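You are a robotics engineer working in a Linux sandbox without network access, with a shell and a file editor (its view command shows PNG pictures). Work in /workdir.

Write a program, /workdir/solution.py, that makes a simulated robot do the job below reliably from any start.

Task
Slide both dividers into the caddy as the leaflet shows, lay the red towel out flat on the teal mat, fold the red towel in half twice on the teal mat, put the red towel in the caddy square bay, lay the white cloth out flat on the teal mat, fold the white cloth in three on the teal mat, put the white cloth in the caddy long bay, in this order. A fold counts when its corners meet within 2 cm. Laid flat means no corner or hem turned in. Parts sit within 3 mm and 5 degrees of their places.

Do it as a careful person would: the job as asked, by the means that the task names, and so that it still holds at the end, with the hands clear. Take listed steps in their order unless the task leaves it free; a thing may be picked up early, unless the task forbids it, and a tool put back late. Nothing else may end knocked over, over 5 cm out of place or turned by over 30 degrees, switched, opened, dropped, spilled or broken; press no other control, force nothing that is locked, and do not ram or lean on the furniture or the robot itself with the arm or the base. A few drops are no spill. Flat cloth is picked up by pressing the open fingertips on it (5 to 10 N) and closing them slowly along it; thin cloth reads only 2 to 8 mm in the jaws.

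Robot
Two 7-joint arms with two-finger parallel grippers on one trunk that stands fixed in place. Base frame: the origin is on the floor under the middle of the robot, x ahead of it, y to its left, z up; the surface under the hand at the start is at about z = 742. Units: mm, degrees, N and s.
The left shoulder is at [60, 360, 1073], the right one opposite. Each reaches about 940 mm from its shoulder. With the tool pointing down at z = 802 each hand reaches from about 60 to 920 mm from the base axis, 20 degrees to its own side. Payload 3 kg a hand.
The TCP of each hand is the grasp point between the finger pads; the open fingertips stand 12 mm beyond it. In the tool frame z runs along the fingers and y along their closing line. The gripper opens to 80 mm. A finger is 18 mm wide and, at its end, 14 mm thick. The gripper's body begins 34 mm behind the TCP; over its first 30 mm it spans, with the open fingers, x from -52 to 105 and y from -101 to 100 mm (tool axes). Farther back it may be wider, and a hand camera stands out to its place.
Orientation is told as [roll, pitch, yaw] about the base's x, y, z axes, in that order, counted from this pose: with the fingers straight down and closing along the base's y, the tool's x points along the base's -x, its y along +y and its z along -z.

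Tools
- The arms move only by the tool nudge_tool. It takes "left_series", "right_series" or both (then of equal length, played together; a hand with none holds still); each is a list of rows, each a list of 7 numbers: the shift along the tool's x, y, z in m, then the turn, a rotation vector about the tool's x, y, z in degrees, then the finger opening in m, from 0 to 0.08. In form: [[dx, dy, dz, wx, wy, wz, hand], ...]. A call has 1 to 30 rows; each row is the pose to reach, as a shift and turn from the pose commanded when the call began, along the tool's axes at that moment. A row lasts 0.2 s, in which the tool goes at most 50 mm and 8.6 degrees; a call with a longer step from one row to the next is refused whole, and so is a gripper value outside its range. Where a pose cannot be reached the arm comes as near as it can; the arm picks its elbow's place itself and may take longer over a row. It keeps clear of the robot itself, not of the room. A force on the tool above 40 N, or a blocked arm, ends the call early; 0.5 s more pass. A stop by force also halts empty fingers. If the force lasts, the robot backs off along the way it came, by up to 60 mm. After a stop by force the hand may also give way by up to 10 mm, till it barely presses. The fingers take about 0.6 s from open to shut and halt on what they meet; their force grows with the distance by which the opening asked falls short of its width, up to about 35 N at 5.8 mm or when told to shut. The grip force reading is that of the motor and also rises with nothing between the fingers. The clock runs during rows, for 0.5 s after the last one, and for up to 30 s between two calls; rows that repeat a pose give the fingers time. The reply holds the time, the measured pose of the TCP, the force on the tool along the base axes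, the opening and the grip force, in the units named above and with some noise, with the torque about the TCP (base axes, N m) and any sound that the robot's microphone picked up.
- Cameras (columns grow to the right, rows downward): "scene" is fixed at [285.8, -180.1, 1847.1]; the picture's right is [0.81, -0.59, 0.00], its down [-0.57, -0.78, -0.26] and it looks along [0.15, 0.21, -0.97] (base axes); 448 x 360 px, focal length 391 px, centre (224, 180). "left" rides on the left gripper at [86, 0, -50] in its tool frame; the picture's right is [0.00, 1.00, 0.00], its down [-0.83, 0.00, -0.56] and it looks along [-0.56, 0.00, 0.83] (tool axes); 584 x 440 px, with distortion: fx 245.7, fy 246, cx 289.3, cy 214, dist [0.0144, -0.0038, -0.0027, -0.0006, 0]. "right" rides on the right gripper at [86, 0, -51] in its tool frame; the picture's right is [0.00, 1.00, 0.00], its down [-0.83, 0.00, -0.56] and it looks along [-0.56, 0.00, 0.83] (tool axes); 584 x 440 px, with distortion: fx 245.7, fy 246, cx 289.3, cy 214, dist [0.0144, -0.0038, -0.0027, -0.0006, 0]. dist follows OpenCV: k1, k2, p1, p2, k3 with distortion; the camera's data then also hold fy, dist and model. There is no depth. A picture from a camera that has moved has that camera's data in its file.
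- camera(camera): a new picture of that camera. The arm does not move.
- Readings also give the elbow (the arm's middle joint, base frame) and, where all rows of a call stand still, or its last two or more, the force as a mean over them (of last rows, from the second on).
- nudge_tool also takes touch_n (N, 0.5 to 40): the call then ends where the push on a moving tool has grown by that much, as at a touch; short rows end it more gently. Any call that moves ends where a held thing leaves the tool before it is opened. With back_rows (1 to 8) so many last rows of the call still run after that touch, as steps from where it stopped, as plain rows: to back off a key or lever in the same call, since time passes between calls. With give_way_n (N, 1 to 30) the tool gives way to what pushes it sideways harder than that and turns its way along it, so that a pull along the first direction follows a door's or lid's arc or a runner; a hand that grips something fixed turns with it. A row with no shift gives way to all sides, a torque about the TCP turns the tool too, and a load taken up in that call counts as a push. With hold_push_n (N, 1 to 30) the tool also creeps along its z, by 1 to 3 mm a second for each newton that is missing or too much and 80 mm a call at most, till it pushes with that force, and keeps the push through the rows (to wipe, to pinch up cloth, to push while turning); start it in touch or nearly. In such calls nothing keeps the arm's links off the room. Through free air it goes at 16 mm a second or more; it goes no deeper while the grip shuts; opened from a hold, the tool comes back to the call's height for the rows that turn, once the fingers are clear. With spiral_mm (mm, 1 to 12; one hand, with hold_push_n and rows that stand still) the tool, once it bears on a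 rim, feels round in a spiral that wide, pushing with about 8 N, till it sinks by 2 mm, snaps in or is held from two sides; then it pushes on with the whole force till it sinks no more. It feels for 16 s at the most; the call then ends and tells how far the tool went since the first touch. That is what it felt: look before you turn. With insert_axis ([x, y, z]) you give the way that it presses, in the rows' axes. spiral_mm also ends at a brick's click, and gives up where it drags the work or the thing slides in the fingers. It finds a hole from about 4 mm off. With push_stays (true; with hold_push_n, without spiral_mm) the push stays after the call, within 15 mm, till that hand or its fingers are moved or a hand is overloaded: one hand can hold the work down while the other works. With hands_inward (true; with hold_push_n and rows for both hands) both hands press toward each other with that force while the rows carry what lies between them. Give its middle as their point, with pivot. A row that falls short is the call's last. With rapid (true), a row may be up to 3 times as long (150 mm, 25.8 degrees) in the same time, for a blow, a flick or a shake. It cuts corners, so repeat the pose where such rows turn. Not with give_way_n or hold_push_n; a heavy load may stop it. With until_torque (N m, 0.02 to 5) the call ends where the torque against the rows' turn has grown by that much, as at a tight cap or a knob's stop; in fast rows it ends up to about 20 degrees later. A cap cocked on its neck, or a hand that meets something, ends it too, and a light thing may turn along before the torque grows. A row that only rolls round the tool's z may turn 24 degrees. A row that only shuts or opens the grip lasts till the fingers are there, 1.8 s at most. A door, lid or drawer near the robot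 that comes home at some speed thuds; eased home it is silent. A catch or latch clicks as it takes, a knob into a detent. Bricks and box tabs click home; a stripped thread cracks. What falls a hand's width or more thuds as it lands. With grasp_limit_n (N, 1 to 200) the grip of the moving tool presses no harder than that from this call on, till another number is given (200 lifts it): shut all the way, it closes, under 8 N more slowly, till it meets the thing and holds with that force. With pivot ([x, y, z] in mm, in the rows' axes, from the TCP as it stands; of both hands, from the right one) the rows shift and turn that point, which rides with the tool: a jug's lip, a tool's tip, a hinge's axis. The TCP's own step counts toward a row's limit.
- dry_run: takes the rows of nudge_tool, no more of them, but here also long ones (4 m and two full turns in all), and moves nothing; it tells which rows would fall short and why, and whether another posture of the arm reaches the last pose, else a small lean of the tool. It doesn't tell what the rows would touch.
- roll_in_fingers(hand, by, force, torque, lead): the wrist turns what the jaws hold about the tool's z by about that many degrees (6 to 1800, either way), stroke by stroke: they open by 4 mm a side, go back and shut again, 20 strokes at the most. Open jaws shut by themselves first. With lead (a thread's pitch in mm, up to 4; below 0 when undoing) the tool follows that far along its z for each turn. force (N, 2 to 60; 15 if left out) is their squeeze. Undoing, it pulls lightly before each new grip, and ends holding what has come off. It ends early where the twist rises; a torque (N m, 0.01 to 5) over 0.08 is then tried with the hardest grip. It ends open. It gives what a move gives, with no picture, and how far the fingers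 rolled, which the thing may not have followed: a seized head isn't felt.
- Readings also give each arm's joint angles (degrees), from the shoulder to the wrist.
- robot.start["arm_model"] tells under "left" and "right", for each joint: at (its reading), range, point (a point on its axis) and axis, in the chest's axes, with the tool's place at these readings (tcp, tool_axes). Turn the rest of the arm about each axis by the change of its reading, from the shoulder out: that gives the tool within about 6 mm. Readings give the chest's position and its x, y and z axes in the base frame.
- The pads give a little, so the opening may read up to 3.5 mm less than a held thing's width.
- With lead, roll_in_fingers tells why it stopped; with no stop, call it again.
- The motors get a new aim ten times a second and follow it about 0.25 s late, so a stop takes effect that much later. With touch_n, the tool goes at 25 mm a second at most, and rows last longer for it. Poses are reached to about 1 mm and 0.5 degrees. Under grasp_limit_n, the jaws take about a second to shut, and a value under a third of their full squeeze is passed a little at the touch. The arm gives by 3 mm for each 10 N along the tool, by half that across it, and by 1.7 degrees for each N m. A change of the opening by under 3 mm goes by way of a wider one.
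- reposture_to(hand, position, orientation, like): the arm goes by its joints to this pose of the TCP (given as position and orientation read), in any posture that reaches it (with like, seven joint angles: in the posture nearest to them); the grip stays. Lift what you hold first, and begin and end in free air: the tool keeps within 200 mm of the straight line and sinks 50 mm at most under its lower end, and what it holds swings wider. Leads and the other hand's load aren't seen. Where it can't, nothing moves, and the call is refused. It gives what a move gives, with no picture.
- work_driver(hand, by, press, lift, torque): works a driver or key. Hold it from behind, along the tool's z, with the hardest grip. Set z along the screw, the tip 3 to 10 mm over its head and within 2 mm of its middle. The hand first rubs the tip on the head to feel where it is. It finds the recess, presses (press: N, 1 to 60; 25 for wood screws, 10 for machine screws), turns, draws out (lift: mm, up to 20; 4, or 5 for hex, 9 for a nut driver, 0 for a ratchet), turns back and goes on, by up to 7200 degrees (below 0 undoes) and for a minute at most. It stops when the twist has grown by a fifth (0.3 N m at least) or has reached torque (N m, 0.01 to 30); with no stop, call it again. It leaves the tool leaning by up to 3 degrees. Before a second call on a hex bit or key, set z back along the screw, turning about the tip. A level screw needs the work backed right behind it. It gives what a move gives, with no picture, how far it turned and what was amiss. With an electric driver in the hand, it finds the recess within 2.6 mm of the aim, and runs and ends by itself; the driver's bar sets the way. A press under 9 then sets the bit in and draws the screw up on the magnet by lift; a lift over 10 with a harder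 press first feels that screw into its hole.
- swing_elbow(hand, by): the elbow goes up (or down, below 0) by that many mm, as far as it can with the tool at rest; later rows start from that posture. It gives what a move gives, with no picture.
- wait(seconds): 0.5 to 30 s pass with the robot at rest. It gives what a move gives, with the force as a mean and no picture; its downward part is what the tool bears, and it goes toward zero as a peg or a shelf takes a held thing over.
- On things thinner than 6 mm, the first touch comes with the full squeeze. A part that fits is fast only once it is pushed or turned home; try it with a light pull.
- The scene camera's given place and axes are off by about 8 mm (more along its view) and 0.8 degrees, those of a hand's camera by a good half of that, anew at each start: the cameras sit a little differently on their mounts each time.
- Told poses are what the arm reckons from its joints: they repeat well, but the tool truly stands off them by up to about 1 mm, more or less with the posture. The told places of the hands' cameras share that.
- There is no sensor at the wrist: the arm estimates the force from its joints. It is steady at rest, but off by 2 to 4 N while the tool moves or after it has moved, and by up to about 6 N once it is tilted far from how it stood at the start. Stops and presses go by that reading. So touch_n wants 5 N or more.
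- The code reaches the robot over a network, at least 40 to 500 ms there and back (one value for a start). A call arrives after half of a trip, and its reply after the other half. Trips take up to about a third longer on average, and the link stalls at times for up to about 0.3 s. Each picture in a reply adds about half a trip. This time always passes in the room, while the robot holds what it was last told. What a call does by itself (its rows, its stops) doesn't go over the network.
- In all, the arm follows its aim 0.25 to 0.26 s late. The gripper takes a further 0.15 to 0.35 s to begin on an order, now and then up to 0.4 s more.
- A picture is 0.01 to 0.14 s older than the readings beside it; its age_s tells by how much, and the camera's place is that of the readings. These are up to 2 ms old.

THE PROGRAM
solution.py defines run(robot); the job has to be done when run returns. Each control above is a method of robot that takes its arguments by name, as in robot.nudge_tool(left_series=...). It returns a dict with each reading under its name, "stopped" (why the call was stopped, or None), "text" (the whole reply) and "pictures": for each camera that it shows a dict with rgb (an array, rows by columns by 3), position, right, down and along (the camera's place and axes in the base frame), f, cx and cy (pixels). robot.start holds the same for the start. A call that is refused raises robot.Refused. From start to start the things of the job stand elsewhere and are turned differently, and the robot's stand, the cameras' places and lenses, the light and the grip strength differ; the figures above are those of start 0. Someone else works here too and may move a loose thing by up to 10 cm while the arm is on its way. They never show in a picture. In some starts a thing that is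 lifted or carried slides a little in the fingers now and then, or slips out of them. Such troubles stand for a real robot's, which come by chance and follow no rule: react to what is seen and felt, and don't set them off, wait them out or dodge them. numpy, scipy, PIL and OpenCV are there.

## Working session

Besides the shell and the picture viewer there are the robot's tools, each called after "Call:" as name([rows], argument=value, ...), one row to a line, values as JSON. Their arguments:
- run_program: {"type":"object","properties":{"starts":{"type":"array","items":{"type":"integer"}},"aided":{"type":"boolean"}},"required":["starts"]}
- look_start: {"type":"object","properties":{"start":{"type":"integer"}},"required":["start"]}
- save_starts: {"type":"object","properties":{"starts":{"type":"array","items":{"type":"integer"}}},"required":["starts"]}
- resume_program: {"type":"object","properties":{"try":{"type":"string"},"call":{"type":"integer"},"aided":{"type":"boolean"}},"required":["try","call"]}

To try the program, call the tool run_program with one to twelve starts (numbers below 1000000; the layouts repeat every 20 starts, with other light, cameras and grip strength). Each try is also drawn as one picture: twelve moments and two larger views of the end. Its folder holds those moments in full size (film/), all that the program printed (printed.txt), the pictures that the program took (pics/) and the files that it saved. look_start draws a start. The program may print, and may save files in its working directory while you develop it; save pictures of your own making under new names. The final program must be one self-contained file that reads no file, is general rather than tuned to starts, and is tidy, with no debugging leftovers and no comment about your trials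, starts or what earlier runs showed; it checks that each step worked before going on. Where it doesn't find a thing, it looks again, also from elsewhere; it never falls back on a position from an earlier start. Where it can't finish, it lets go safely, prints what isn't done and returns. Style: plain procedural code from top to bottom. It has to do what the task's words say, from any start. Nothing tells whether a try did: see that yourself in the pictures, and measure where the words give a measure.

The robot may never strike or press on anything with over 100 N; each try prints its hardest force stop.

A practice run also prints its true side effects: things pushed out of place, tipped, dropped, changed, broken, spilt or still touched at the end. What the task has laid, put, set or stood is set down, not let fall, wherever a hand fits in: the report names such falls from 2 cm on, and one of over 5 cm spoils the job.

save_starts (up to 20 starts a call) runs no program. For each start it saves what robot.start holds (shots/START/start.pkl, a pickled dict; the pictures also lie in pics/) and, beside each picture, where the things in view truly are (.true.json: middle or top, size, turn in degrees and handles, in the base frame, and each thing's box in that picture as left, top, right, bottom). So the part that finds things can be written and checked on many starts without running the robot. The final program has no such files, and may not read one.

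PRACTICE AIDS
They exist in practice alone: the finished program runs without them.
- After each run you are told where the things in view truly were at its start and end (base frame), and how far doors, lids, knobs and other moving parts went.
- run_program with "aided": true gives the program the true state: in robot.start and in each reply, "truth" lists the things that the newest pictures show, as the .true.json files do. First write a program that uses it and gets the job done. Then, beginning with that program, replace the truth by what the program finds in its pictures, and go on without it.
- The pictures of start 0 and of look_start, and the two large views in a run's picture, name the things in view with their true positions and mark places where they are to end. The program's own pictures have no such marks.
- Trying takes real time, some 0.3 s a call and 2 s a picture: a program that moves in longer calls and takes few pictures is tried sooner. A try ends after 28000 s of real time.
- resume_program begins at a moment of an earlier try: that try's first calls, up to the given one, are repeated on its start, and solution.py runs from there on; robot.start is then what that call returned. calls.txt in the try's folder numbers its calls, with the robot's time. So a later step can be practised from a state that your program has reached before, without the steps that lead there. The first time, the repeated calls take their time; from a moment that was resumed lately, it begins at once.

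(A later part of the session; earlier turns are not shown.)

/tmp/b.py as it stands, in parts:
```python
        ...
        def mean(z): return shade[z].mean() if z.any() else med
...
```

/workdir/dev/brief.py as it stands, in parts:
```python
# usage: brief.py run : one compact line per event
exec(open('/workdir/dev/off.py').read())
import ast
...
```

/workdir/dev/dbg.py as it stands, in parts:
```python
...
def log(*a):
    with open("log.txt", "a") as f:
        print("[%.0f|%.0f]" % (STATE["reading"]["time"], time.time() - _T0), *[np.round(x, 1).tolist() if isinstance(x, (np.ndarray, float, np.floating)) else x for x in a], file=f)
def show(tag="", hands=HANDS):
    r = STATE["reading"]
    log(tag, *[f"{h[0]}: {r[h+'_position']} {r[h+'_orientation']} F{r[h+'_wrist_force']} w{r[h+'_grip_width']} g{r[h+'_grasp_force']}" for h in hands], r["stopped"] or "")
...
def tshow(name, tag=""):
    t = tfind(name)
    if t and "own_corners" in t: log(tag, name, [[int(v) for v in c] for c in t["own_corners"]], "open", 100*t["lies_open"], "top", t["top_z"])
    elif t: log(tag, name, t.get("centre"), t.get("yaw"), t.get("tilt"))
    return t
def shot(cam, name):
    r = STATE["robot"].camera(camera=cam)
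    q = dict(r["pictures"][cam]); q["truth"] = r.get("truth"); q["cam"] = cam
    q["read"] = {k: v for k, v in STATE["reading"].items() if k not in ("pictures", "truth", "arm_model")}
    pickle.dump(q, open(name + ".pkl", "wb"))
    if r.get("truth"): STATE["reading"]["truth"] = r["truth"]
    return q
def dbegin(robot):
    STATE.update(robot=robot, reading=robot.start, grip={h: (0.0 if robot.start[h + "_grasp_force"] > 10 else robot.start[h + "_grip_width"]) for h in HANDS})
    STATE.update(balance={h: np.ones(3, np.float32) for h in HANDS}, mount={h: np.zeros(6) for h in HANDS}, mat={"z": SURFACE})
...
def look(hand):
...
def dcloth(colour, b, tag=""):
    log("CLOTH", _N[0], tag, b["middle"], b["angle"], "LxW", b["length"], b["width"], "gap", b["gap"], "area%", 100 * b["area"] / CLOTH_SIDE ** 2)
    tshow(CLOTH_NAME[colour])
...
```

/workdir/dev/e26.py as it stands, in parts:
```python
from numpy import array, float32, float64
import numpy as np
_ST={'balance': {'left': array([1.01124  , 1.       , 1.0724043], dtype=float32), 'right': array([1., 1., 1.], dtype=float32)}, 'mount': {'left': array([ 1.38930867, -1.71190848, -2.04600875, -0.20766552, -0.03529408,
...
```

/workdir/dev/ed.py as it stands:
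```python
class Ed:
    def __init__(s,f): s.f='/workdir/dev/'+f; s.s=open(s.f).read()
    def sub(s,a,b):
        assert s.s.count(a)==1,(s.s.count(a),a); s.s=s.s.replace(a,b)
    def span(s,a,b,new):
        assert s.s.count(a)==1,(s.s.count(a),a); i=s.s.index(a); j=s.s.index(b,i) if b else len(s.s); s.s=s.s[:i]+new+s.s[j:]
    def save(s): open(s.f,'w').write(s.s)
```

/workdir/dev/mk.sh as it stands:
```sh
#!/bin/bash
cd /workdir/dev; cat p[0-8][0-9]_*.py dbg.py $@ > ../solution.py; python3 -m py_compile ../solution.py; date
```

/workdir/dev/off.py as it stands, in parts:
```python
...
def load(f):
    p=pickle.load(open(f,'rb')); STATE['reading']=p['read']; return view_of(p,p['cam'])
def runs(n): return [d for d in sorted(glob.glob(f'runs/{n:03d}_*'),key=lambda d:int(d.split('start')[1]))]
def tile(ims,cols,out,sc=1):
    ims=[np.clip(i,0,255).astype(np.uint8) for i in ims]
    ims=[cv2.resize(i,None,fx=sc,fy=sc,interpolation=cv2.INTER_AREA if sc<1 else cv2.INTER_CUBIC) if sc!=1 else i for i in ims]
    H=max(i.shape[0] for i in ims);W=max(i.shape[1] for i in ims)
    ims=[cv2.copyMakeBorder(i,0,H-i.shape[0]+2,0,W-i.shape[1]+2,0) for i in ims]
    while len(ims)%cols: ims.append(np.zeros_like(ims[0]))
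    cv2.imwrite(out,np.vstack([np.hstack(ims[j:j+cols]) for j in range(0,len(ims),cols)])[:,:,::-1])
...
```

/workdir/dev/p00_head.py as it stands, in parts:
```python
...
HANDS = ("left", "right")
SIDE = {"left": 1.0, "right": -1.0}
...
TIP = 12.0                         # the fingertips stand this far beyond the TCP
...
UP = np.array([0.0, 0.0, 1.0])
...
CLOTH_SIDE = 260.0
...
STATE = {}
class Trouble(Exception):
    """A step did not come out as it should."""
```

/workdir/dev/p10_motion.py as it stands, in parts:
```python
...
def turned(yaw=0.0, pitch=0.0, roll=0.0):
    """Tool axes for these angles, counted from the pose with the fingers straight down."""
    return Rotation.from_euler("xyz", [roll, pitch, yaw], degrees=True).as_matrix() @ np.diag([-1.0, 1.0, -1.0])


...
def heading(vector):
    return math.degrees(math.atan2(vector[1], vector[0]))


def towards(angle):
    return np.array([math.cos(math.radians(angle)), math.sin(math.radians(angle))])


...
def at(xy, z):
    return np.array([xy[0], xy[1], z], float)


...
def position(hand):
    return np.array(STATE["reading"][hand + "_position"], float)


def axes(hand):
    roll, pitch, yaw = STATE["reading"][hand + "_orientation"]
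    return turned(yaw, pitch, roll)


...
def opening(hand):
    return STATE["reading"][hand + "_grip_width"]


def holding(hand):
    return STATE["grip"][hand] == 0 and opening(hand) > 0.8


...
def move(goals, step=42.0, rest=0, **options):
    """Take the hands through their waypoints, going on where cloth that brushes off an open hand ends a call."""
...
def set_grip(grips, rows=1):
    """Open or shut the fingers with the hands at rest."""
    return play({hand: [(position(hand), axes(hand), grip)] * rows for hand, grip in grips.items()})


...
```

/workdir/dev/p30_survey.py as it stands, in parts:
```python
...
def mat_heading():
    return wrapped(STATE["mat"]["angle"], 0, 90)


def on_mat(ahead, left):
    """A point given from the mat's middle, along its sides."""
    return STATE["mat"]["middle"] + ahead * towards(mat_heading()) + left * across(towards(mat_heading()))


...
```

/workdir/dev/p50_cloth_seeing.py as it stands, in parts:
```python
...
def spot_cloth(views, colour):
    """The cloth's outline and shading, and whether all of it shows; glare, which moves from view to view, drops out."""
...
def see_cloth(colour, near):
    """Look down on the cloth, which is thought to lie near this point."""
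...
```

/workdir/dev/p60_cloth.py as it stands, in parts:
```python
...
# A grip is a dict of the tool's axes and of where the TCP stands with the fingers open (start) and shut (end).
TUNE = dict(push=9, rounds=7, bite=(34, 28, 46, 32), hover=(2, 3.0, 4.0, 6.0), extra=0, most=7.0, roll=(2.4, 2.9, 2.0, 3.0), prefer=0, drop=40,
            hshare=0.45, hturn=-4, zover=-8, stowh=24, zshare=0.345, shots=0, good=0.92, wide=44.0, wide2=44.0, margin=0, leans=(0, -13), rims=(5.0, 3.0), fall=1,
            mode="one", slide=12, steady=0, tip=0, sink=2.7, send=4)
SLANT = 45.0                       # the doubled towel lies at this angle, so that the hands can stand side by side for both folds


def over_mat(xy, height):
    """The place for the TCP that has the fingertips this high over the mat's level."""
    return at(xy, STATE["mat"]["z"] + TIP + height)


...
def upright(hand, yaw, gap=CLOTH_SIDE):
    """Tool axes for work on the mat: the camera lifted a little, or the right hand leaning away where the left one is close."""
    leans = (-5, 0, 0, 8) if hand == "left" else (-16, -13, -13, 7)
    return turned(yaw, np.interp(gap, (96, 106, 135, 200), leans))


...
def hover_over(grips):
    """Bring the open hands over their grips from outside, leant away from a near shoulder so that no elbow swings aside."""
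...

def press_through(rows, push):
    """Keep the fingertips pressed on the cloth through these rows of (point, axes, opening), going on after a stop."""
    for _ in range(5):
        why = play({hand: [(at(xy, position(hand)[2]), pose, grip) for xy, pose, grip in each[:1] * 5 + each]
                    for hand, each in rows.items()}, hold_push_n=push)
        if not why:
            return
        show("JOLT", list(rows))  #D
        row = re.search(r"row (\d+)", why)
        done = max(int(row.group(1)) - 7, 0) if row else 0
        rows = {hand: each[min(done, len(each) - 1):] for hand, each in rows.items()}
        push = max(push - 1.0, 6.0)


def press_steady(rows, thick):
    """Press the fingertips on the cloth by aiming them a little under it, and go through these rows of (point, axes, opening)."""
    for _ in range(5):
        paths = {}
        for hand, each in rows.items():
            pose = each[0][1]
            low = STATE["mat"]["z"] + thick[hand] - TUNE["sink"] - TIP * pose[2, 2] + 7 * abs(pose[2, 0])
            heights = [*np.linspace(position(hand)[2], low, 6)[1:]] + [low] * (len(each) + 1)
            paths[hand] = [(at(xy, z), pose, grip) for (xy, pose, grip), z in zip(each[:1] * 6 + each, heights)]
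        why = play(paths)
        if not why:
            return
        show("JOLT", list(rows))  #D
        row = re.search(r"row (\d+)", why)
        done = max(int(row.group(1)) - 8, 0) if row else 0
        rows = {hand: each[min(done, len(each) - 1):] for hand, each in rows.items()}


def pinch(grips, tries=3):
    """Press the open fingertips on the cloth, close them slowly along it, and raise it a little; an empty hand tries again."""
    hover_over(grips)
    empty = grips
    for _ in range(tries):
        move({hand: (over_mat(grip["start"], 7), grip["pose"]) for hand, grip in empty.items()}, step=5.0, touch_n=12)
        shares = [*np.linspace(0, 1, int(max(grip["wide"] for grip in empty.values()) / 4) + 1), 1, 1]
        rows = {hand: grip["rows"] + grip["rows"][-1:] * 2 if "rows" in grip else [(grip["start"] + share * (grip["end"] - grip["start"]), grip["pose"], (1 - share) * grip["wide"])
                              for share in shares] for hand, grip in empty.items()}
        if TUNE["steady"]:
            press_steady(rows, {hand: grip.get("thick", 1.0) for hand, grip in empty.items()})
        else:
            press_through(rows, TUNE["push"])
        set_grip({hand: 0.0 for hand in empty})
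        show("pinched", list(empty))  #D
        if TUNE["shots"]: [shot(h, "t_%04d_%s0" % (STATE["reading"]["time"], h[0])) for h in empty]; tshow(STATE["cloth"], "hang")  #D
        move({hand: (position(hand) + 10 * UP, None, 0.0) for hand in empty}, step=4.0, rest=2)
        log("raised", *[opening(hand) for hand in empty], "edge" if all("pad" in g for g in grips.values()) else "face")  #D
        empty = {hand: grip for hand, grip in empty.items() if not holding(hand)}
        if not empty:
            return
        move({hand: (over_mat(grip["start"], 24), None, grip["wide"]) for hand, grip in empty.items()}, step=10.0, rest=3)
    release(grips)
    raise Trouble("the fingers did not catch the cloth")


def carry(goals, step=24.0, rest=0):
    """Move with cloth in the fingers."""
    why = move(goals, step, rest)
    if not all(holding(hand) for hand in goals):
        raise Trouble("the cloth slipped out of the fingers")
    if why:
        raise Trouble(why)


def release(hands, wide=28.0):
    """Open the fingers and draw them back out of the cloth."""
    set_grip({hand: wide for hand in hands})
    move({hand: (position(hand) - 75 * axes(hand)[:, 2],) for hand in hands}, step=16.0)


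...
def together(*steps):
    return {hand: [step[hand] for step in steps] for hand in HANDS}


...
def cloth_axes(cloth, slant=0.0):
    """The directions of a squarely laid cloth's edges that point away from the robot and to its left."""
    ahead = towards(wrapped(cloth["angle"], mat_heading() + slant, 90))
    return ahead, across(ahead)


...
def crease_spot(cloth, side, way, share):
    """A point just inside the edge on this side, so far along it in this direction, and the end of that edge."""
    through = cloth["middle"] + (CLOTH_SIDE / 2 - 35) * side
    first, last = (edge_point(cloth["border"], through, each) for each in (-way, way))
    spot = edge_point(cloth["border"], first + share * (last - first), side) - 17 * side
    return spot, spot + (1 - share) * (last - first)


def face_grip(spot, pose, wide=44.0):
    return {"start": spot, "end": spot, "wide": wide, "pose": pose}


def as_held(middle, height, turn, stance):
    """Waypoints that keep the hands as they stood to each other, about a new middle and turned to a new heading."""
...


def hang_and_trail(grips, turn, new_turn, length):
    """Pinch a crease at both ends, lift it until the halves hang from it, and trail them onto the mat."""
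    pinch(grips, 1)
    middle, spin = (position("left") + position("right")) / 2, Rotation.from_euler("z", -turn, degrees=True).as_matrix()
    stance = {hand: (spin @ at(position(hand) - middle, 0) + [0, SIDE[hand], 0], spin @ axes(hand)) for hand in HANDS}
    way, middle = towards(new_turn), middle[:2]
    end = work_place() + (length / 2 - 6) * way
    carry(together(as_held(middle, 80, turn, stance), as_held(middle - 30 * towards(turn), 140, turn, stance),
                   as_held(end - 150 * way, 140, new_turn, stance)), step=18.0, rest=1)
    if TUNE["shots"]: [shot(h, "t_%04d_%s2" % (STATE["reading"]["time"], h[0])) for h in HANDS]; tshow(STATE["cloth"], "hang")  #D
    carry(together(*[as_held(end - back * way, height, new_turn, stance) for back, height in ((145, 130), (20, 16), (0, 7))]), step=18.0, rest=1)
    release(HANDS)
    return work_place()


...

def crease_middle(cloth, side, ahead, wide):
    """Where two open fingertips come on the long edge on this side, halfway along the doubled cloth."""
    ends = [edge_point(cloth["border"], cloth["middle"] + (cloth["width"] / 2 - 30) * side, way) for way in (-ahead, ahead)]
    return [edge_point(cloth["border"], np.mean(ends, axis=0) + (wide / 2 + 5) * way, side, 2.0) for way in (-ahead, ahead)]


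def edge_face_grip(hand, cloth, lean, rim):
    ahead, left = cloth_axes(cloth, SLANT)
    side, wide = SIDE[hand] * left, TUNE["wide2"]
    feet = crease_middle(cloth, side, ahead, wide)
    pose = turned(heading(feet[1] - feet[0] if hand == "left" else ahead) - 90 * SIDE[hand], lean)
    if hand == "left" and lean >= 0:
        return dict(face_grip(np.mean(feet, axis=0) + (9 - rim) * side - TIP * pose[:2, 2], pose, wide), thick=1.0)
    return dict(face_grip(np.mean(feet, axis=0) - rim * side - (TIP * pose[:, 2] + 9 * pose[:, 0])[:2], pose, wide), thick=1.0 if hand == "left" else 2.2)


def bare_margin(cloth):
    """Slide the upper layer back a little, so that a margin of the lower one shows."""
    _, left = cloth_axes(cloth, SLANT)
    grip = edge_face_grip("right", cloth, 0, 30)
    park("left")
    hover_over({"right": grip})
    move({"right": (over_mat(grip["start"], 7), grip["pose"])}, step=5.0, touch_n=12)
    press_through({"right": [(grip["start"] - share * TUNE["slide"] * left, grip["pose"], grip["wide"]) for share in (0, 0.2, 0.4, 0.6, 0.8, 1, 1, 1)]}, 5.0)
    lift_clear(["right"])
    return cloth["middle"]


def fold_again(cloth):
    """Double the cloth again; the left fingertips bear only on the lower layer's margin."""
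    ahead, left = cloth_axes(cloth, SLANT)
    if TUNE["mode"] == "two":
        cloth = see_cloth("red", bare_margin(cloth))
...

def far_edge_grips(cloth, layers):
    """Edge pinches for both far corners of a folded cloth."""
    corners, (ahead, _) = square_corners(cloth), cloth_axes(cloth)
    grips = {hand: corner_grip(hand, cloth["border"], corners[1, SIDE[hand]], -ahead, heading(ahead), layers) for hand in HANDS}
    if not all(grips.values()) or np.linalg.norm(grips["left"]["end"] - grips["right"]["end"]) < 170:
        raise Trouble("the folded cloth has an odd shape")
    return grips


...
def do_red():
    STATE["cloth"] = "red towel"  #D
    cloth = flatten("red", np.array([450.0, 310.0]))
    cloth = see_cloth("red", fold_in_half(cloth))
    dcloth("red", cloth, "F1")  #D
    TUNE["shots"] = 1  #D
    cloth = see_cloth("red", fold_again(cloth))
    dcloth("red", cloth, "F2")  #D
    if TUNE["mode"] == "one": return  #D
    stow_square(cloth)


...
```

```bash
cd /workdir/dev; cp p60_cloth.py old_p60_k.txt
python3 - <<'E'
import sys; sys.path.insert(0,'/workdir/dev')
from ed import Ed
e=Ed('p60_cloth.py')
e.span('def press_steady(','def pinch(','')
e.span('def pinch(','def carry(','''def squeeze(grips):
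    """From just over the cloth, press the open fingertips on it, close them slowly along it, and raise it a little."""
    move({hand: (over_mat(grip["start"], 7), grip["pose"]) for hand, grip in grips.items()}, step=5.0, touch_n=12)
    shares = [*np.linspace(0, 1, int(max(grip["wide"] for grip in grips.values()) / 4) + 1), 1, 1]
    press_through({hand: grip["rows"] + grip["rows"][-1:] * 2 if "rows" in grip else
                   [(grip["start"] + share * (grip["end"] - grip["start"]), grip["pose"], (1 - share) * grip["wide"]) for share in shares]
                   for hand, grip in grips.items()}, TUNE["push"])
    set_grip({hand: 0.0 for hand in grips})
    show("pinched", list(grips))  #D
    if TUNE["shots"]: [shot(h, "t_%04d_%s0" % (STATE["reading"]["time"], h[0])) for h in grips]; tshow(STATE["cloth"], "hang")  #D
    move({hand: (position(hand) + 10 * UP, None, 0.0) for hand in grips}, step=4.0, rest=2)
    log("raised", *[opening(hand) for hand in grips], "edge" if all("pad" in g for g in grips.values()) else "face")  #D


def pinch(grips, tries=3):
    """Take hold of the cloth by these grips; an empty hand tries again."""
    hover_over(grips)
    empty = grips
    for _ in range(tries):
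        squeeze(empty)
        empty = {hand: grip for hand, grip in empty.items() if not holding(hand)}
        if not empty:
            return
        move({hand: (over_mat(grip["start"], 24), None, grip["wide"]) for hand, grip in empty.items()}, step=10.0, rest=3)
    release(grips)
    raise Trouble("the fingers did not catch the cloth")


''')
e.span('def hang_and_trail(','def crease_middle(','''def hang_and_trail(turn, new_turn, way, place):
    """Lift a pinched crease until the halves hang from it, and trail them this way onto a place on the mat."""
    middle, spin = (position("left") + position("right")) / 2, Rotation.from_euler("z", -turn, degrees=True).as_matrix()
    stance = {hand: (spin @ at(position(hand) - middle, 0) + [0, SIDE[hand], 0], spin @ axes(hand)) for hand in HANDS}
    middle, end = middle[:2], place + (CLOTH_SIDE / 4 - 6) * way
    carry(together(as_held(middle, 80, turn, stance), as_held(middle - 30 * way, 140, turn, stance),
                   as_held(end - 150 * way, 140, new_turn, stance)), step=18.0, rest=1)
    if TUNE["shots"]: [shot(h, "t_%04d_%s2" % (STATE["reading"]["time"], h[0])) for h in HANDS]; tshow(STATE["cloth"], "hang")  #D
    carry(together(*[as_held(end - back * way, height, new_turn, stance) for back, height in ((145, 130), (20, 16), (0, 7))]), step=18.0, rest=1)
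    release(HANDS)
    return place


def fold_in_half(cloth):
    """Double the cloth along its middle and lay it slantwise, with its hems on the far left."""
    ahead, left = cloth_axes(cloth)
    pinch({hand: face_grip(crease_spot(cloth, SIDE[hand] * left, ahead, 0.5)[0], upright(hand, heading(ahead) - 90 * SIDE[hand]), TUNE["wide"])
           for hand in HANDS}, 1)
    turn = mat_heading() + SLANT + 90
    return hang_and_trail(heading(ahead), turn, -towards(turn), on_mat(22, 20))


''')
e.span('def edge_face_grip(','def far_edge_grips(','''def edge_face_grip(hand, cloth, lean, rim):
    ahead, left = cloth_axes(cloth, SLANT)
    side, wide = SIDE[hand] * left, TUNE["wide2"]
    feet = crease_middle(cloth, side, ahead, wide)
    pose = turned(heading(ahead) - 90 * SIDE[hand], lean)
    return face_grip(np.mean(feet, axis=0) - rim * side - (TIP * pose[:, 2] + 9 * pose[:, 0])[:2], pose, wide)


def fold_again(cloth):
    """Double the cloth again. A first pinch at the hems takes the upper layer and humps the lower one; a second takes both."""
    ahead, left = cloth_axes(cloth, SLANT)
    grips = {hand: edge_face_grip(hand, cloth, lean, rim) for hand, lean, rim in zip(HANDS, TUNE["leans"], TUNE["rims"])}
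    log("GRIPS", grips["left"]["end"], grips["right"]["end"], np.linalg.norm(grips["left"]["end"] - grips["right"]["end"]))  #D
    pinch(grips, 1)
    carry({hand: (over_mat(grips[hand]["end"], TUNE["hump"]),) for hand in HANDS}, step=6.0, rest=2)
    if TUNE["shots"]: shot("left", "t_%04d_l1" % STATE["reading"]["time"]); tshow(STATE["cloth"], "hang")  #D
    again = dict(grips["left"], wide=TUNE["again"])
    set_grip({"left": again["wide"]}, 2)
    if TUNE["shots"]: shot("left", "t_%04d_l1" % STATE["reading"]["time"]); tshow(STATE["cloth"], "hang")  #D
    squeeze({"left": again})
    carry({hand: (over_mat(grips[hand]["end"], 30),) for hand in HANDS}, step=6.0)
    if TUNE["shots"]: shot("left", "t_%04d_l1" % STATE["reading"]["time"]); tshow(STATE["cloth"], "hang")  #D
    return hang_and_trail(heading(ahead), mat_heading(), towards(mat_heading()), on_mat(10, 16))


''')
e.span('TUNE = dict(','def over_mat(','''TUNE = dict(push=9, rounds=7, bite=(34, 28, 46, 32), hover=(2, 3.0, 4.0, 6.0), extra=0, most=7.0, roll=(2.4, 2.9, 2.0, 3.0), prefer=0, drop=40,
            hshare=0.45, hturn=-4, zover=-8, stowh=24, zshare=0.345, shots=0, good=0.92, wide=56.0, wide2=52.0, leans=(0, -13), rims=(3.0, 3.0), fall=1,
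            hump=22, again=44.0, send=4)
SLANT = -45.0                      # the doubled towel lies at this angle, so that the hands can stand side by side for both folds


''')
e.sub('''    if TUNE["mode"] == "one": return  #D\n''','')
e.save()
E
cat > mkst.py <<'E'
# usage: mkst.py rundir looknumber : writes st.py with the saved STATE
import pickle,sys,numpy as np
p=pickle.load(open(f'/workdir/runs/{sys.argv[1]}/v{int(sys.argv[2]):03d}.pkl','rb'))
s={k:v for k,v in p['state'].items() if k not in('grip',)}
open('/workdir/dev/st.py','w').write("from numpy import array, float32, float64\n_ST="+repr(s)+"\n")
E
python3 mkst.py 032_start0 8
cat > e30.py <<'E'
def run(robot):
    dbegin(robot); STATE.update(_ST); STATE['mat']['z']=742.0
    cloth=spot_cloth([look('left')],'red'); dcloth('red',cloth)
    cloth=see_cloth('red',fold_in_half(cloth)); dcloth('red',cloth,'F1'); TUNE.update(shots=1)
    cloth=see_cloth('red',fold_again(cloth)); dcloth('red',cloth,'F2')
E
./mk.sh st.py e30.py; python3 undefined.py
```

```text
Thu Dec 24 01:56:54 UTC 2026
TUNE missing set() unused set()
```

Call:
resume_program(try="032_start0", call=83, aided=true)

```text
start 0: the program ran to its end; ended at 333 s after 53 calls; force stops 0; side effects: none; picture: runs/033_start0/film.png
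truly, at the start (base frame, mm): long divider middle [510.0, 476.0, 769.0], turned -90.0 degrees; short divider middle [510.0, 417.0, 769.0], turned -90.0 degrees; red towel middle [449.0, 309.0, 756.0], its own corners [[382.0, 377.0, 753.0], [386.0, 242.0, 742.0], [508.0, 230.0, 749.0], [533.0, 359.0, 741.0]], 31% lying open; teal mat top [525.0, 40.0, 742.0], turned -90.0 degrees; caddy square bay top [457.0, -232.0, 744.0], turned -90.0 degrees; white cloth middle [624.0, 300.0, 755.0], its own corners [[575.0, 381.0, 741.0], [577.0, 242.0, 741.0], [705.0, 211.0, 741.0], [681.0, 391.0, 741.0]], 36% lying open; caddy long bay top [510.0, -382.0, 744.0], turned -90.0 degrees; caddy middle [510.0, -295.0, 760.0], turned -90.0 degrees; leaflet middle [883.0, -29.0, 873.0], turned -98.0 degrees
truly, at the end (base frame, mm): long divider middle [510.0, 476.0, 769.0], turned -90.0 degrees; short divider middle [510.0, 417.0, 769.0], turned -90.0 degrees; red towel middle [542.0, 34.0, 756.0], its own corners [[454.0, 11.0, 743.0], [497.0, 49.0, 743.0], [500.0, 114.0, 748.0], [508.0, 99.0, 748.0]], 30% lying open; teal mat top [525.0, 40.0, 742.0], turned -90.0 degrees; caddy square bay top [457.0, -232.0, 744.0], turned -90.0 degrees; white cloth middle [624.0, 300.0, 755.0], its own corners [[575.0, 381.0, 741.0], [577.0, 242.0, 741.0], [705.0, 211.0, 741.0], [681.0, 391.0, 741.0]], 36% lying open; caddy long bay top [510.0, -382.0, 744.0], turned -90.0 degrees; caddy middle [510.0, -295.0, 760.0], turned -90.0 degrees; leaflet middle [883.0, -29.0, 873.0], turned -98.0 degrees
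```

```bash
cd /workdir; cut -c1-230 runs/033_start0/log.txt; cat > /tmp/t.py <<'E'
exec(open('/workdir/dev/off.py').read())
d=runs(int(sys.argv[1]))[0] if len(sys.argv)<3 else f'runs/{int(sys.argv[1]):03d}_start{sys.argv[2]}'
ims=[]
for f in sorted(glob.glob(d+'/t_*'))+sorted(glob.glob(d+'/v*.pkl'))[-2:]:
    im=np.array(pickle.load(open(f,'rb'))['rgb']).astype(np.float32); im=255*(im/255)**0.7
    im=im[110:410,139:439] if '/t_' in f else cv2.resize(im[20:420,92:492],(300,300),interpolation=cv2.INTER_AREA)
    im=np.clip(im,0,255).astype(np.uint8).copy(); cv2.putText(im,os.path.basename(f)[:-4],(2,12),0,0.45,(255,255,0),1); ims.append(im)
tile(ims,5,'v/a.png')
E
python3 /tmp/t.py 33
```

```text
[199|544] look 1 left run <module>
[199|544] CLOTH 1  [505.9, 59.6] -90.0 LxW 265.0 262.0 gap 11.6 area% 94.7
[199|544]  red towel [[373, 194, 743], [376, -65, 743], [631, -66, 750], [633, 186, 744]] open 100.0 top 750.0
[203|550] swung left [3, 6, 21, 137, -15, 40, -53] 
[205|553] swung right [19, 14, 16, 126, -13, 44, -44] 
[223|601] pinched l: [505.9, 169.4, 756.6] [0.0, 7.7, -90.1] F[1.2, -3.5, 5.4] w2.8 g13.6 r: [504.8, -55.9, 757.0] [0.0, 7.0, 90.0] F[1.8, 2.3, 9.0] w2.6 g23.8 
[225|607] raised 2.8 2.4 face
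[243|644] swung right [-8, -28, -9, 156, -5, 51, -43] 
[248|648] look 2 left look_down see_cloth
[248|648] CLOTH 2 F1 [532.1, 52.6] -41.6 LxW 264.3 136.7 gap 14.6 area% 47.3
[248|648]  red towel [[469, 184, 743], [666, 14, 743], [664, 13, 751], [469, 173, 747]] open 53.0 top 764.0
[248|648] GRIPS [565.2, 94.8] [498.4, 10.1] 107.9
[252|651] swung left [3, 20, 19, 119, -9, 42, -102] 
[256|653] swung right [58, 8, -18, 141, 14, 18, -20] 
[267|678] JOLT l: [567.3, 94.3, 757.1] [0.0, -0.1, -131.5] F[-1.6, -0.6, 2.7] w18.8 g0.0 r: [497.8, 14.0, 758.1] [0.6, -13.0, 48.6] F[-1.0, -0.1, 7.3] w18.8 g1.5 stopped in row 14 (right hand): the held thing left the tool; the co
[271|692] JOLT l: [566.1, 94.1, 756.9] [0.2, 0.0, -131.5] F[-1.1, -0.8, 2.1] w3.6 g0.9 r: [498.7, 11.0, 758.7] [0.0, -13.2, 48.5] F[-0.5, 0.9, 3.6] w3.4 g10.5 stopped in row 11 (left hand): the held thing left the tool; the comman
[280|721] pinched l: [566.0, 94.0, 756.6] [0.4, -0.1, -131.5] F[0.0, -0.8, 6.0] w2.4 g34.8 r: [498.9, 10.8, 758.2] [0.0, -13.0, 48.5] F[-1.4, -0.3, 7.1] w4.2 g9.7 
[280|726] hang red towel [[461, 169, 743], [663, 11, 744], [650, 27, 750], [480, 155, 752]] open 49.0 top 761.0
[284|732] raised 2.4 3.6 face
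[286|739] hang red towel [[459, 163, 743], [662, 10, 744], [648, 27, 750], [477, 151, 751]] open 48.0 top 779.0
[288|745] hang red towel [[459, 163, 743], [662, 10, 744], [647, 28, 750], [477, 150, 751]] open 48.0 top 779.0
[302|777] pinched l: [566.5, 94.0, 756.3] [-0.3, -0.1, -131.8] F[-2.1, -0.1, 9.1] w3.0 g15.1 
[302|779] hang red towel [[459, 163, 743], [662, 10, 744], [639, 51, 750], [513, 141, 752]] open 45.0 top 779.0
[305|784] raised 2.8 face
[307|791] hang red towel [[459, 161, 743], [662, 10, 744], [640, 52, 749], [513, 142, 745]] open 45.0 top 802.0
[312|808] hang red towel [[444, 43, 743], [504, 39, 743], [463, 122, 792], [434, 103, 803]] open 18.0 top 912.0
[327|835] swung right [-8, -28, -9, 155, -5, 51, -43] 
[331|838] swung left [11, 26, 18, 85, 1, 87, 29] 
[332|841] look 3 left look_down see_cloth
[332|841] CLOTH 3 F2 [536.0, 34.3] 81.0 LxW 189.0 149.9 gap 56.0 area% 28.4
[332|841]  red towel [[454, 11, 743], [497, 49, 743], [500, 114, 748], [508, 99, 748]] open 30.0 top 780.0
```

View /workdir/v/a.png

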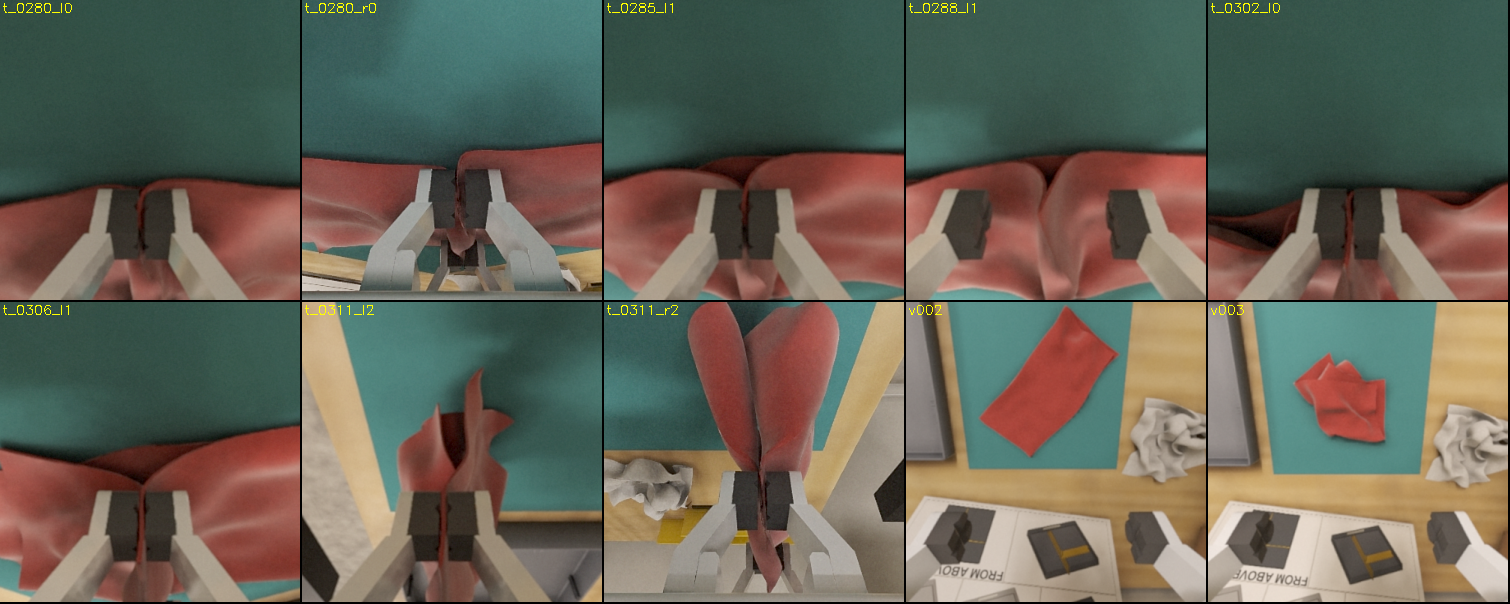

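```bash
cd /workdir/dev
python3 - <<'E'
import sys; sys.path.insert(0,'/workdir/dev')
from ed import Ed
e=Ed('p60_cloth.py')
e.sub('''def press_through(rows, push):''','''def press_through(rows, push, **options):''')
e.sub('''for hand, each in rows.items()}, hold_push_n=push)''','''for hand, each in rows.items()}, hold_push_n=push, **options)''')
e.span('def squeeze(','    shares = [*np.linspace(0, 1, int(max','''def touch_down(grips):
    move({hand: (over_mat(grip["start"], 7), grip["pose"]) for hand, grip in grips.items()}, step=5.0, touch_n=12)


def squeeze(grips):
    """From just over the cloth, press the open fingertips on it, close them slowly along it, and raise it a little."""
''')
e.sub('''        squeeze(empty)''','''        touch_down(empty)
        squeeze(empty)''')
e.sub('''    move({hand: (over_mat(grip["start"], 7), grip["pose"]) for hand, grip in grips.items()}, step=5.0, touch_n=12)
    press_through({hand: [(grip["start"] + share * (32''','''    touch_down(grips)
    press_through({hand: [(grip["start"] + share * (32''')
e.span('def fold_again(','def far_edge_grips(','''def fold_again(cloth):
    """Double the cloth again. The right hand holds the upper layer back, so that the left one can take the lower layer's hem."""
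    ahead, left = cloth_axes(cloth, SLANT)
    grips = {hand: edge_face_grip(hand, cloth, lean, rim) for hand, lean, rim in zip(HANDS, TUNE["leans"], TUNE["rims"])}
    log("GRIPS", grips["left"]["end"], grips["right"]["end"], np.linalg.norm(grips["left"]["end"] - grips["right"]["end"]))  #D
    hover_over(grips)
    first, slide = grips["right"], -TUNE["slide"] * left
    touch_down({"right": first})
    press_through({"right": [(first["start"] + share * slide, first["pose"], first["wide"]) for share in (0, 0.2, 0.4, 0.6, 0.8, 1, 1, 1)]},
                  6.0, push_stays=True)
    touch_down({"left": grips["left"]})
    if TUNE["shots"]: [shot(h, "t_%04d_%s1" % (STATE["reading"]["time"], h[0])) for h in HANDS]; tshow(STATE["cloth"], "hang"); show("slid")  #D
    squeeze(dict(grips, right=face_grip(first["start"] + slide, first["pose"], first["wide"])))
    carry({hand: (over_mat(grips[hand]["end"], 30),) for hand in HANDS}, step=6.0)
    if TUNE["shots"]: [shot(h, "t_%04d_%s1" % (STATE["reading"]["time"], h[0])) for h in HANDS]; tshow(STATE["cloth"], "hang")  #D
    return hang_and_trail(heading(ahead), mat_heading(), towards(mat_heading()), on_mat(10, 16))


''')
e.sub('''rims=(3.0, 3.0), fall=1,
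            hump=22, again=44.0,''','''rims=(-10.0, 22.0), fall=1,
            slide=15,''')
e.save()
E
./mk.sh st.py e30.py; python3 undefined.py
```

```text
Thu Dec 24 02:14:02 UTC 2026
TUNE missing set() unused set()
```

Call:
resume_program(try="032_start0", call=83, aided=true)

```text
start 0: the program crashed; ended at 292 s after 38 calls; force stops 5, the hardest at 40 N; side effects: wipe towel is still touched; picture: runs/034_start0/film.png
truly, at the start (base frame, mm): long divider middle [510.0, 476.0, 769.0], turned -90.0 degrees; short divider middle [510.0, 417.0, 769.0], turned -90.0 degrees; red towel middle [449.0, 309.0, 756.0], its own corners [[382.0, 377.0, 753.0], [386.0, 242.0, 742.0], [508.0, 230.0, 749.0], [533.0, 359.0, 741.0]], 31% lying open; teal mat top [525.0, 40.0, 742.0], turned -90.0 degrees; caddy square bay top [457.0, -232.0, 744.0], turned -90.0 degrees; white cloth middle [624.0, 300.0, 755.0], its own corners [[575.0, 381.0, 741.0], [577.0, 242.0, 741.0], [705.0, 211.0, 741.0], [681.0, 391.0, 741.0]], 36% lying open; caddy long bay top [510.0, -382.0, 744.0], turned -90.0 degrees; caddy middle [510.0, -295.0, 760.0], turned -90.0 degrees; leaflet middle [883.0, -29.0, 873.0], turned -98.0 degrees
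truly, at the end (base frame, mm): long divider middle [510.0, 476.0, 769.0], turned -90.0 degrees; short divider middle [510.0, 417.0, 769.0], turned -90.0 degrees; red towel middle [536.0, 54.0, 752.0], its own corners [[486.0, 193.0, 743.0], [666.0, 5.0, 744.0], [642.0, 2.0, 754.0], [492.0, 168.0, 747.0]], 47% lying open; teal mat top [525.0, 40.0, 742.0], turned -90.0 degrees; white cloth middle [624.0, 300.0, 755.0], its own corners [[575.0, 381.0, 741.0], [577.0, 242.0, 741.0], [705.0, 211.0, 741.0], [681.0, 391.0, 741.0]], 36% lying open; caddy long bay top [510.0, -382.0, 744.0], turned -90.0 degrees; leaflet middle [883.0, -29.0, 873.0], turned -98.0 degrees; caddy middle [510.0, -295.0, 760.0], turned -90.0 degrees
Traceback (most recent call last):
  File "solution.py", line 1687, in run
    cloth=see_cloth('red',fold_again(cloth)); dcloth('red',cloth,'F2')
                          ~~~~~~~~~~^^^^^^^
  File "solution.py", line 1492, in fold_again
    carry({hand: (over_mat(grips[hand]["end"], 30),) for hand in HANDS}, step=6.0)
    ~~~~~^^^^^^^^^^^^^^^^^^^^^^^^^^^^^^^^^^^^^^^^^^^^^^^^^^^^^^^^^^^^^^^^^^^^^^^^^
  File "solution.py", line 1184, in carry
    raise Trouble("the cloth slipped out of the fingers")
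<run_path>.Trouble: the cloth slipped out of the fingers
```

```bash
cd /workdir; tail -n +10 runs/034_start0/log.txt | cut -c1-230;  python3 /tmp/t.py 34
```

```text
[248|91] look 2 left look_down see_cloth
[248|91] CLOTH 2 F1 [539.9, 56.4] -46.0 LxW 265.9 135.1 gap 15.0 area% 47.9
[248|91]  red towel [[490, 196, 743], [670, 9, 743], [670, 10, 751], [486, 185, 746]] open 53.0 top 761.0
[248|91] GRIPS [585.0, 105.1] [515.8, 31.3] 101.2
[253|95] swung left [1, 23, 20, 115, -11, 43, -107] 
[256|97] swung right [-3, 15, 41, 136, -22, 20, 11] 
[268|123] hang red towel [[490, 196, 743], [670, 9, 743], [660, 6, 753], [489, 182, 747]] open 52.0 top 762.0
[268|123] slid l: [585.4, 105.0, 760.7] [-0.1, 0.3, -136.0] F[-0.9, 0.2, 0.0] w52.0 g0.1 r: [506.7, 21.5, 758.0] [0.0, -13.1, 44.1] F[1.9, 2.8, 6.2] w52.4 g0.0 
[273|138] JOLT l: [585.5, 104.4, 754.1] [-0.1, 0.0, -136.0] F[-0.8, -0.3, -0.2] w25.8 g0.1 r: [504.9, 20.6, 758.2] [0.1, -12.9, 43.9] F[-0.7, 0.3, 3.4] w26.4 g0.2 stopped in row 12 (left hand): the force on the tool passed its lim
[275|147] JOLT l: [586.2, 104.4, 753.8] [0.0, 0.0, -135.9] F[0.3, -0.8, -0.6] w25.6 g0.0 r: [506.2, 21.6, 758.4] [0.0, -12.9, 43.9] F[-1.0, -0.3, 3.4] w25.8 g0.1 stopped in row 7 (left hand): the force on the tool passed its limit
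[279|156] JOLT l: [584.7, 105.0, 754.1] [-0.1, 0.0, -136.0] F[-1.2, 0.6, 1.8] w14.0 g0.0 r: [505.2, 21.6, 758.0] [-0.1, -13.0, 43.9] F[-1.1, -0.2, 4.4] w15.0 g0.3 stopped in row 10 (left hand): the force on the tool passed its lim
[281|164] JOLT l: [586.4, 103.3, 753.9] [-0.1, -0.1, -136.0] F[-0.2, -0.9, -0.2] w16.4 g0.1 r: [505.4, 21.7, 758.0] [-0.1, -13.1, 43.9] F[-0.5, -0.3, 3.4] w16.0 g0.1 stopped in row 7 (left hand): the force on the tool passed its l
[285|175] JOLT l: [585.4, 105.2, 754.2] [-0.1, 0.0, -136.0] F[-1.7, 0.3, -0.6] w11.6 g0.1 r: [505.3, 21.3, 758.0] [-0.2, -13.2, 43.9] F[-0.6, 0.2, 2.5] w4.4 g0.4 stopped in row 10 (left hand): the force on the tool passed its limi
[287|179] pinched l: [585.8, 105.0, 754.2] [0.0, 0.0, -136.0] F[-1.0, 0.1, -1.1] w0.0 g26.7 r: [505.2, 21.3, 758.3] [-0.2, -13.2, 43.9] F[-0.6, 0.6, 1.5] w2.0 g34.9 
[287|184] hang red towel [[487, 193, 743], [667, 6, 744], [643, 3, 754], [492, 168, 747]] open 47.0 top 782.0
[290|193] raised 0.0 2.0 face
```

View /workdir/v/a.png

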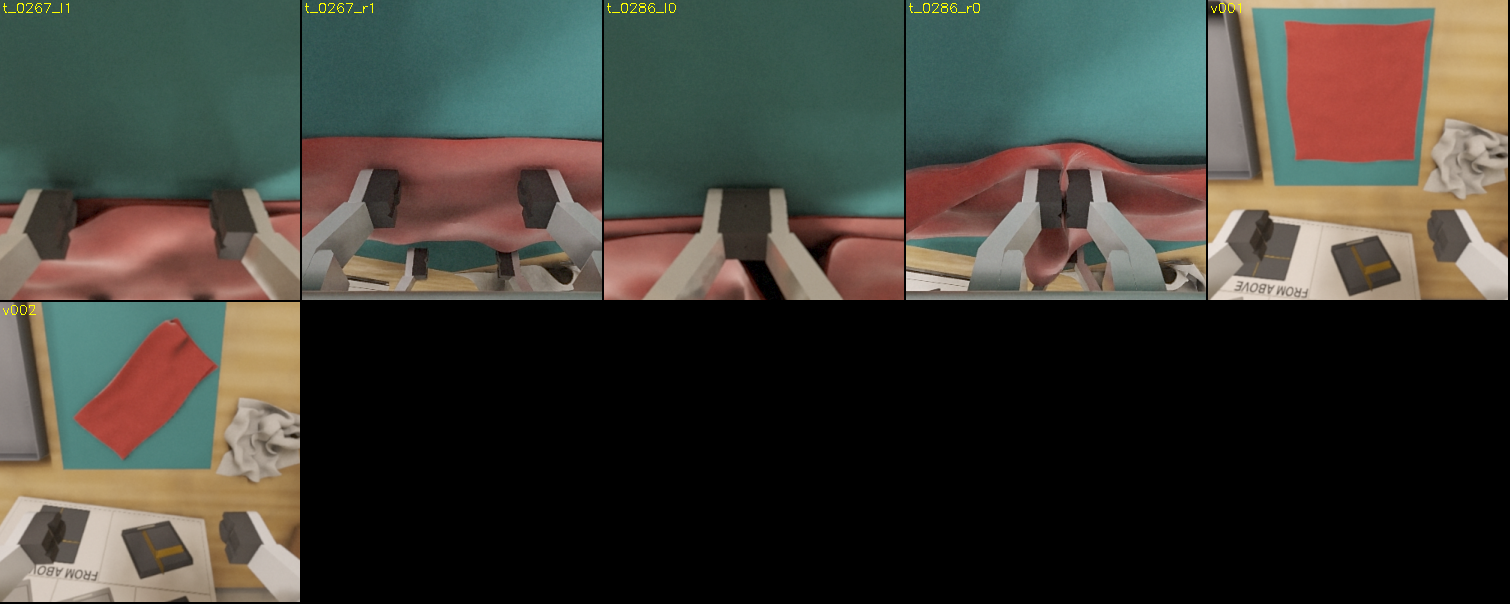

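```bash
cd /workdir/dev
python3 - <<'E'
import sys; sys.path.insert(0,'/workdir/dev')
from ed import Ed
e=Ed('p60_cloth.py')
e.span('''    first, slide = grips["right"]''','''    carry({hand: (over_mat(grips[hand]["end"], 30),) for hand in HANDS}, step=6.0)''','''    first, slide = grips["right"], -TUNE["slide"] * left
    touch_down({"right": first})
    shares = [*np.linspace(0, 1, 14), 1, 1]
    press_through({"right": [(first["start"] + min(2 * share, 1) * slide, first["pose"], min(2 - 2 * share, 1) * first["wide"]) for share in shares]},
                  8.0, push_stays=True)
    if TUNE["shots"]: [shot(h, "t_%04d_%s1" % (STATE["reading"]["time"], h[0])) for h in HANDS]; tshow(STATE["cloth"], "hang"); show("slid")  #D
    touch_down({"left": grips["left"]})
    if TUNE["shots"]: shot("left", "t_%04d_l1" % (STATE["reading"]["time"]))  #D
    squeeze({"left": grips["left"]})
''')
e.sub('''    carry({hand: (over_mat(grips[hand]["end"], 30),) for hand in HANDS}, step=6.0)''','''    carry({hand: (over_mat(grips[hand]["end"] - TUNE["apart"] * left * (hand == "right"), 30),) for hand in HANDS}, step=6.0)''')
e.sub('''leans=(0, -13), rims=(-10.0, 22.0), fall=1,
            slide=15,''','''leans=(6, -16), rims=(-4.0, 22.0), fall=1,
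            slide=16, apart=2,''')
e.save()
E
./mk.sh st.py e30.py; python3 undefined.py
```

```text
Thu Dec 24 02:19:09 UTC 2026
TUNE missing set() unused set()
```

Call:
resume_program(try="032_start0", call=83, aided=true)

```text
start 0: the program ran to its end; ended at 315 s after 48 calls; force stops 0; side effects: none; picture: runs/035_start0/film.png
truly, at the start (base frame, mm): long divider middle [510.0, 476.0, 769.0], turned -90.0 degrees; short divider middle [510.0, 417.0, 769.0], turned -90.0 degrees; red towel middle [449.0, 309.0, 756.0], its own corners [[382.0, 377.0, 753.0], [386.0, 242.0, 742.0], [508.0, 230.0, 749.0], [533.0, 359.0, 741.0]], 31% lying open; teal mat top [525.0, 40.0, 742.0], turned -90.0 degrees; caddy square bay top [457.0, -232.0, 744.0], turned -90.0 degrees; white cloth middle [624.0, 300.0, 755.0], its own corners [[575.0, 381.0, 741.0], [577.0, 242.0, 741.0], [705.0, 211.0, 741.0], [681.0, 391.0, 741.0]], 36% lying open; caddy long bay top [510.0, -382.0, 744.0], turned -90.0 degrees; caddy middle [510.0, -295.0, 760.0], turned -90.0 degrees; leaflet middle [883.0, -29.0, 873.0], turned -98.0 degrees
truly, at the end (base frame, mm): long divider middle [510.0, 476.0, 769.0], turned -90.0 degrees; short divider middle [510.0, 417.0, 769.0], turned -90.0 degrees; red towel middle [540.0, 42.0, 754.0], its own corners [[476.0, 113.0, 746.0], [484.0, 99.0, 743.0], [502.0, 73.0, 743.0], [492.0, 105.0, 747.0]], 25% lying open; teal mat top [525.0, 40.0, 742.0], turned -90.0 degrees; caddy square bay top [457.0, -232.0, 744.0], turned -90.0 degrees; white cloth middle [624.0, 300.0, 755.0], its own corners [[575.0, 381.0, 741.0], [577.0, 242.0, 741.0], [705.0, 211.0, 741.0], [681.0, 391.0, 741.0]], 36% lying open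; caddy long bay top [510.0, -382.0, 744.0], turned -90.0 degrees; caddy middle [510.0, -295.0, 760.0], turned -90.0 degrees; leaflet middle [883.0, -29.0, 873.0], turned -98.0 degrees
```

```bash
cd /workdir; tail -n +10 runs/035_start0/log.txt | cut -c1-230;  python3 /tmp/t.py 35
```

```text
[246|97] CLOTH 2 F1 [540.0, 56.5] -45.7 LxW 267.2 135.1 gap 12.6 area% 48.6
[246|97]  red towel [[490, 196, 743], [670, 10, 743], [670, 10, 751], [491, 189, 746]] open 53.0 top 759.0
[246|97] GRIPS [580.1, 100.8] [516.1, 30.6] 95.0
[252|101] swung left [3, 21, 18, 117, -19, 40, -99] 
[255|103] swung right [64, 11, -22, 139, 17, 15, -17] 
[260|109] elbow! left 97.2 97.2 [-3, 37, 29, 118, -43, 33, -77]
[269|147] hang red towel [[485, 193, 743], [667, 6, 743], [645, 4, 753], [495, 167, 746]] open 48.0 top 776.0
[269|147] slid l: [580.0, 100.5, 790.4] [0.2, 6.1, -135.5] F[0.3, 0.7, -0.4] w51.8 g0.1 r: [506.9, 20.9, 758.7] [-0.2, -16.2, 44.4] F[1.2, -0.2, 10.5] w2.0 g34.6 
[285|205] pinched l: [581.5, 100.5, 756.3] [0.0, 5.9, -135.7] F[-0.8, 0.1, 8.6] w2.4 g13.2 
[285|208] hang red towel [[510, 188, 743], [662, 28, 743], [644, 21, 753], [510, 166, 746]] open 45.0 top 782.0
[287|216] raised 2.4 face
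[289|230] hang red towel [[513, 187, 743], [660, 33, 743], [648, 26, 753], [516, 168, 746]] open 45.0 top 790.0
[295|258] hang red towel [[440, 115, 766], [455, 109, 770], [483, 80, 779], [420, 112, 792]] open 13.0 top 900.0
[308|297] swung right [-7, -28, -9, 155, -5, 52, -43] 
[312|301] swung left [12, 25, 17, 85, 2, 86, 29] 
[314|305] look 3 left look_down see_cloth
[314|305] CLOTH 3 F2 [543.6, 43.1] -89.7 LxW 138.2 134.7 gap 20.8 area% 23.2
[314|305]  red towel [[476, 113, 746], [484, 99, 743], [502, 73, 743], [492, 105, 747]] open 25.0 top 775.0
```

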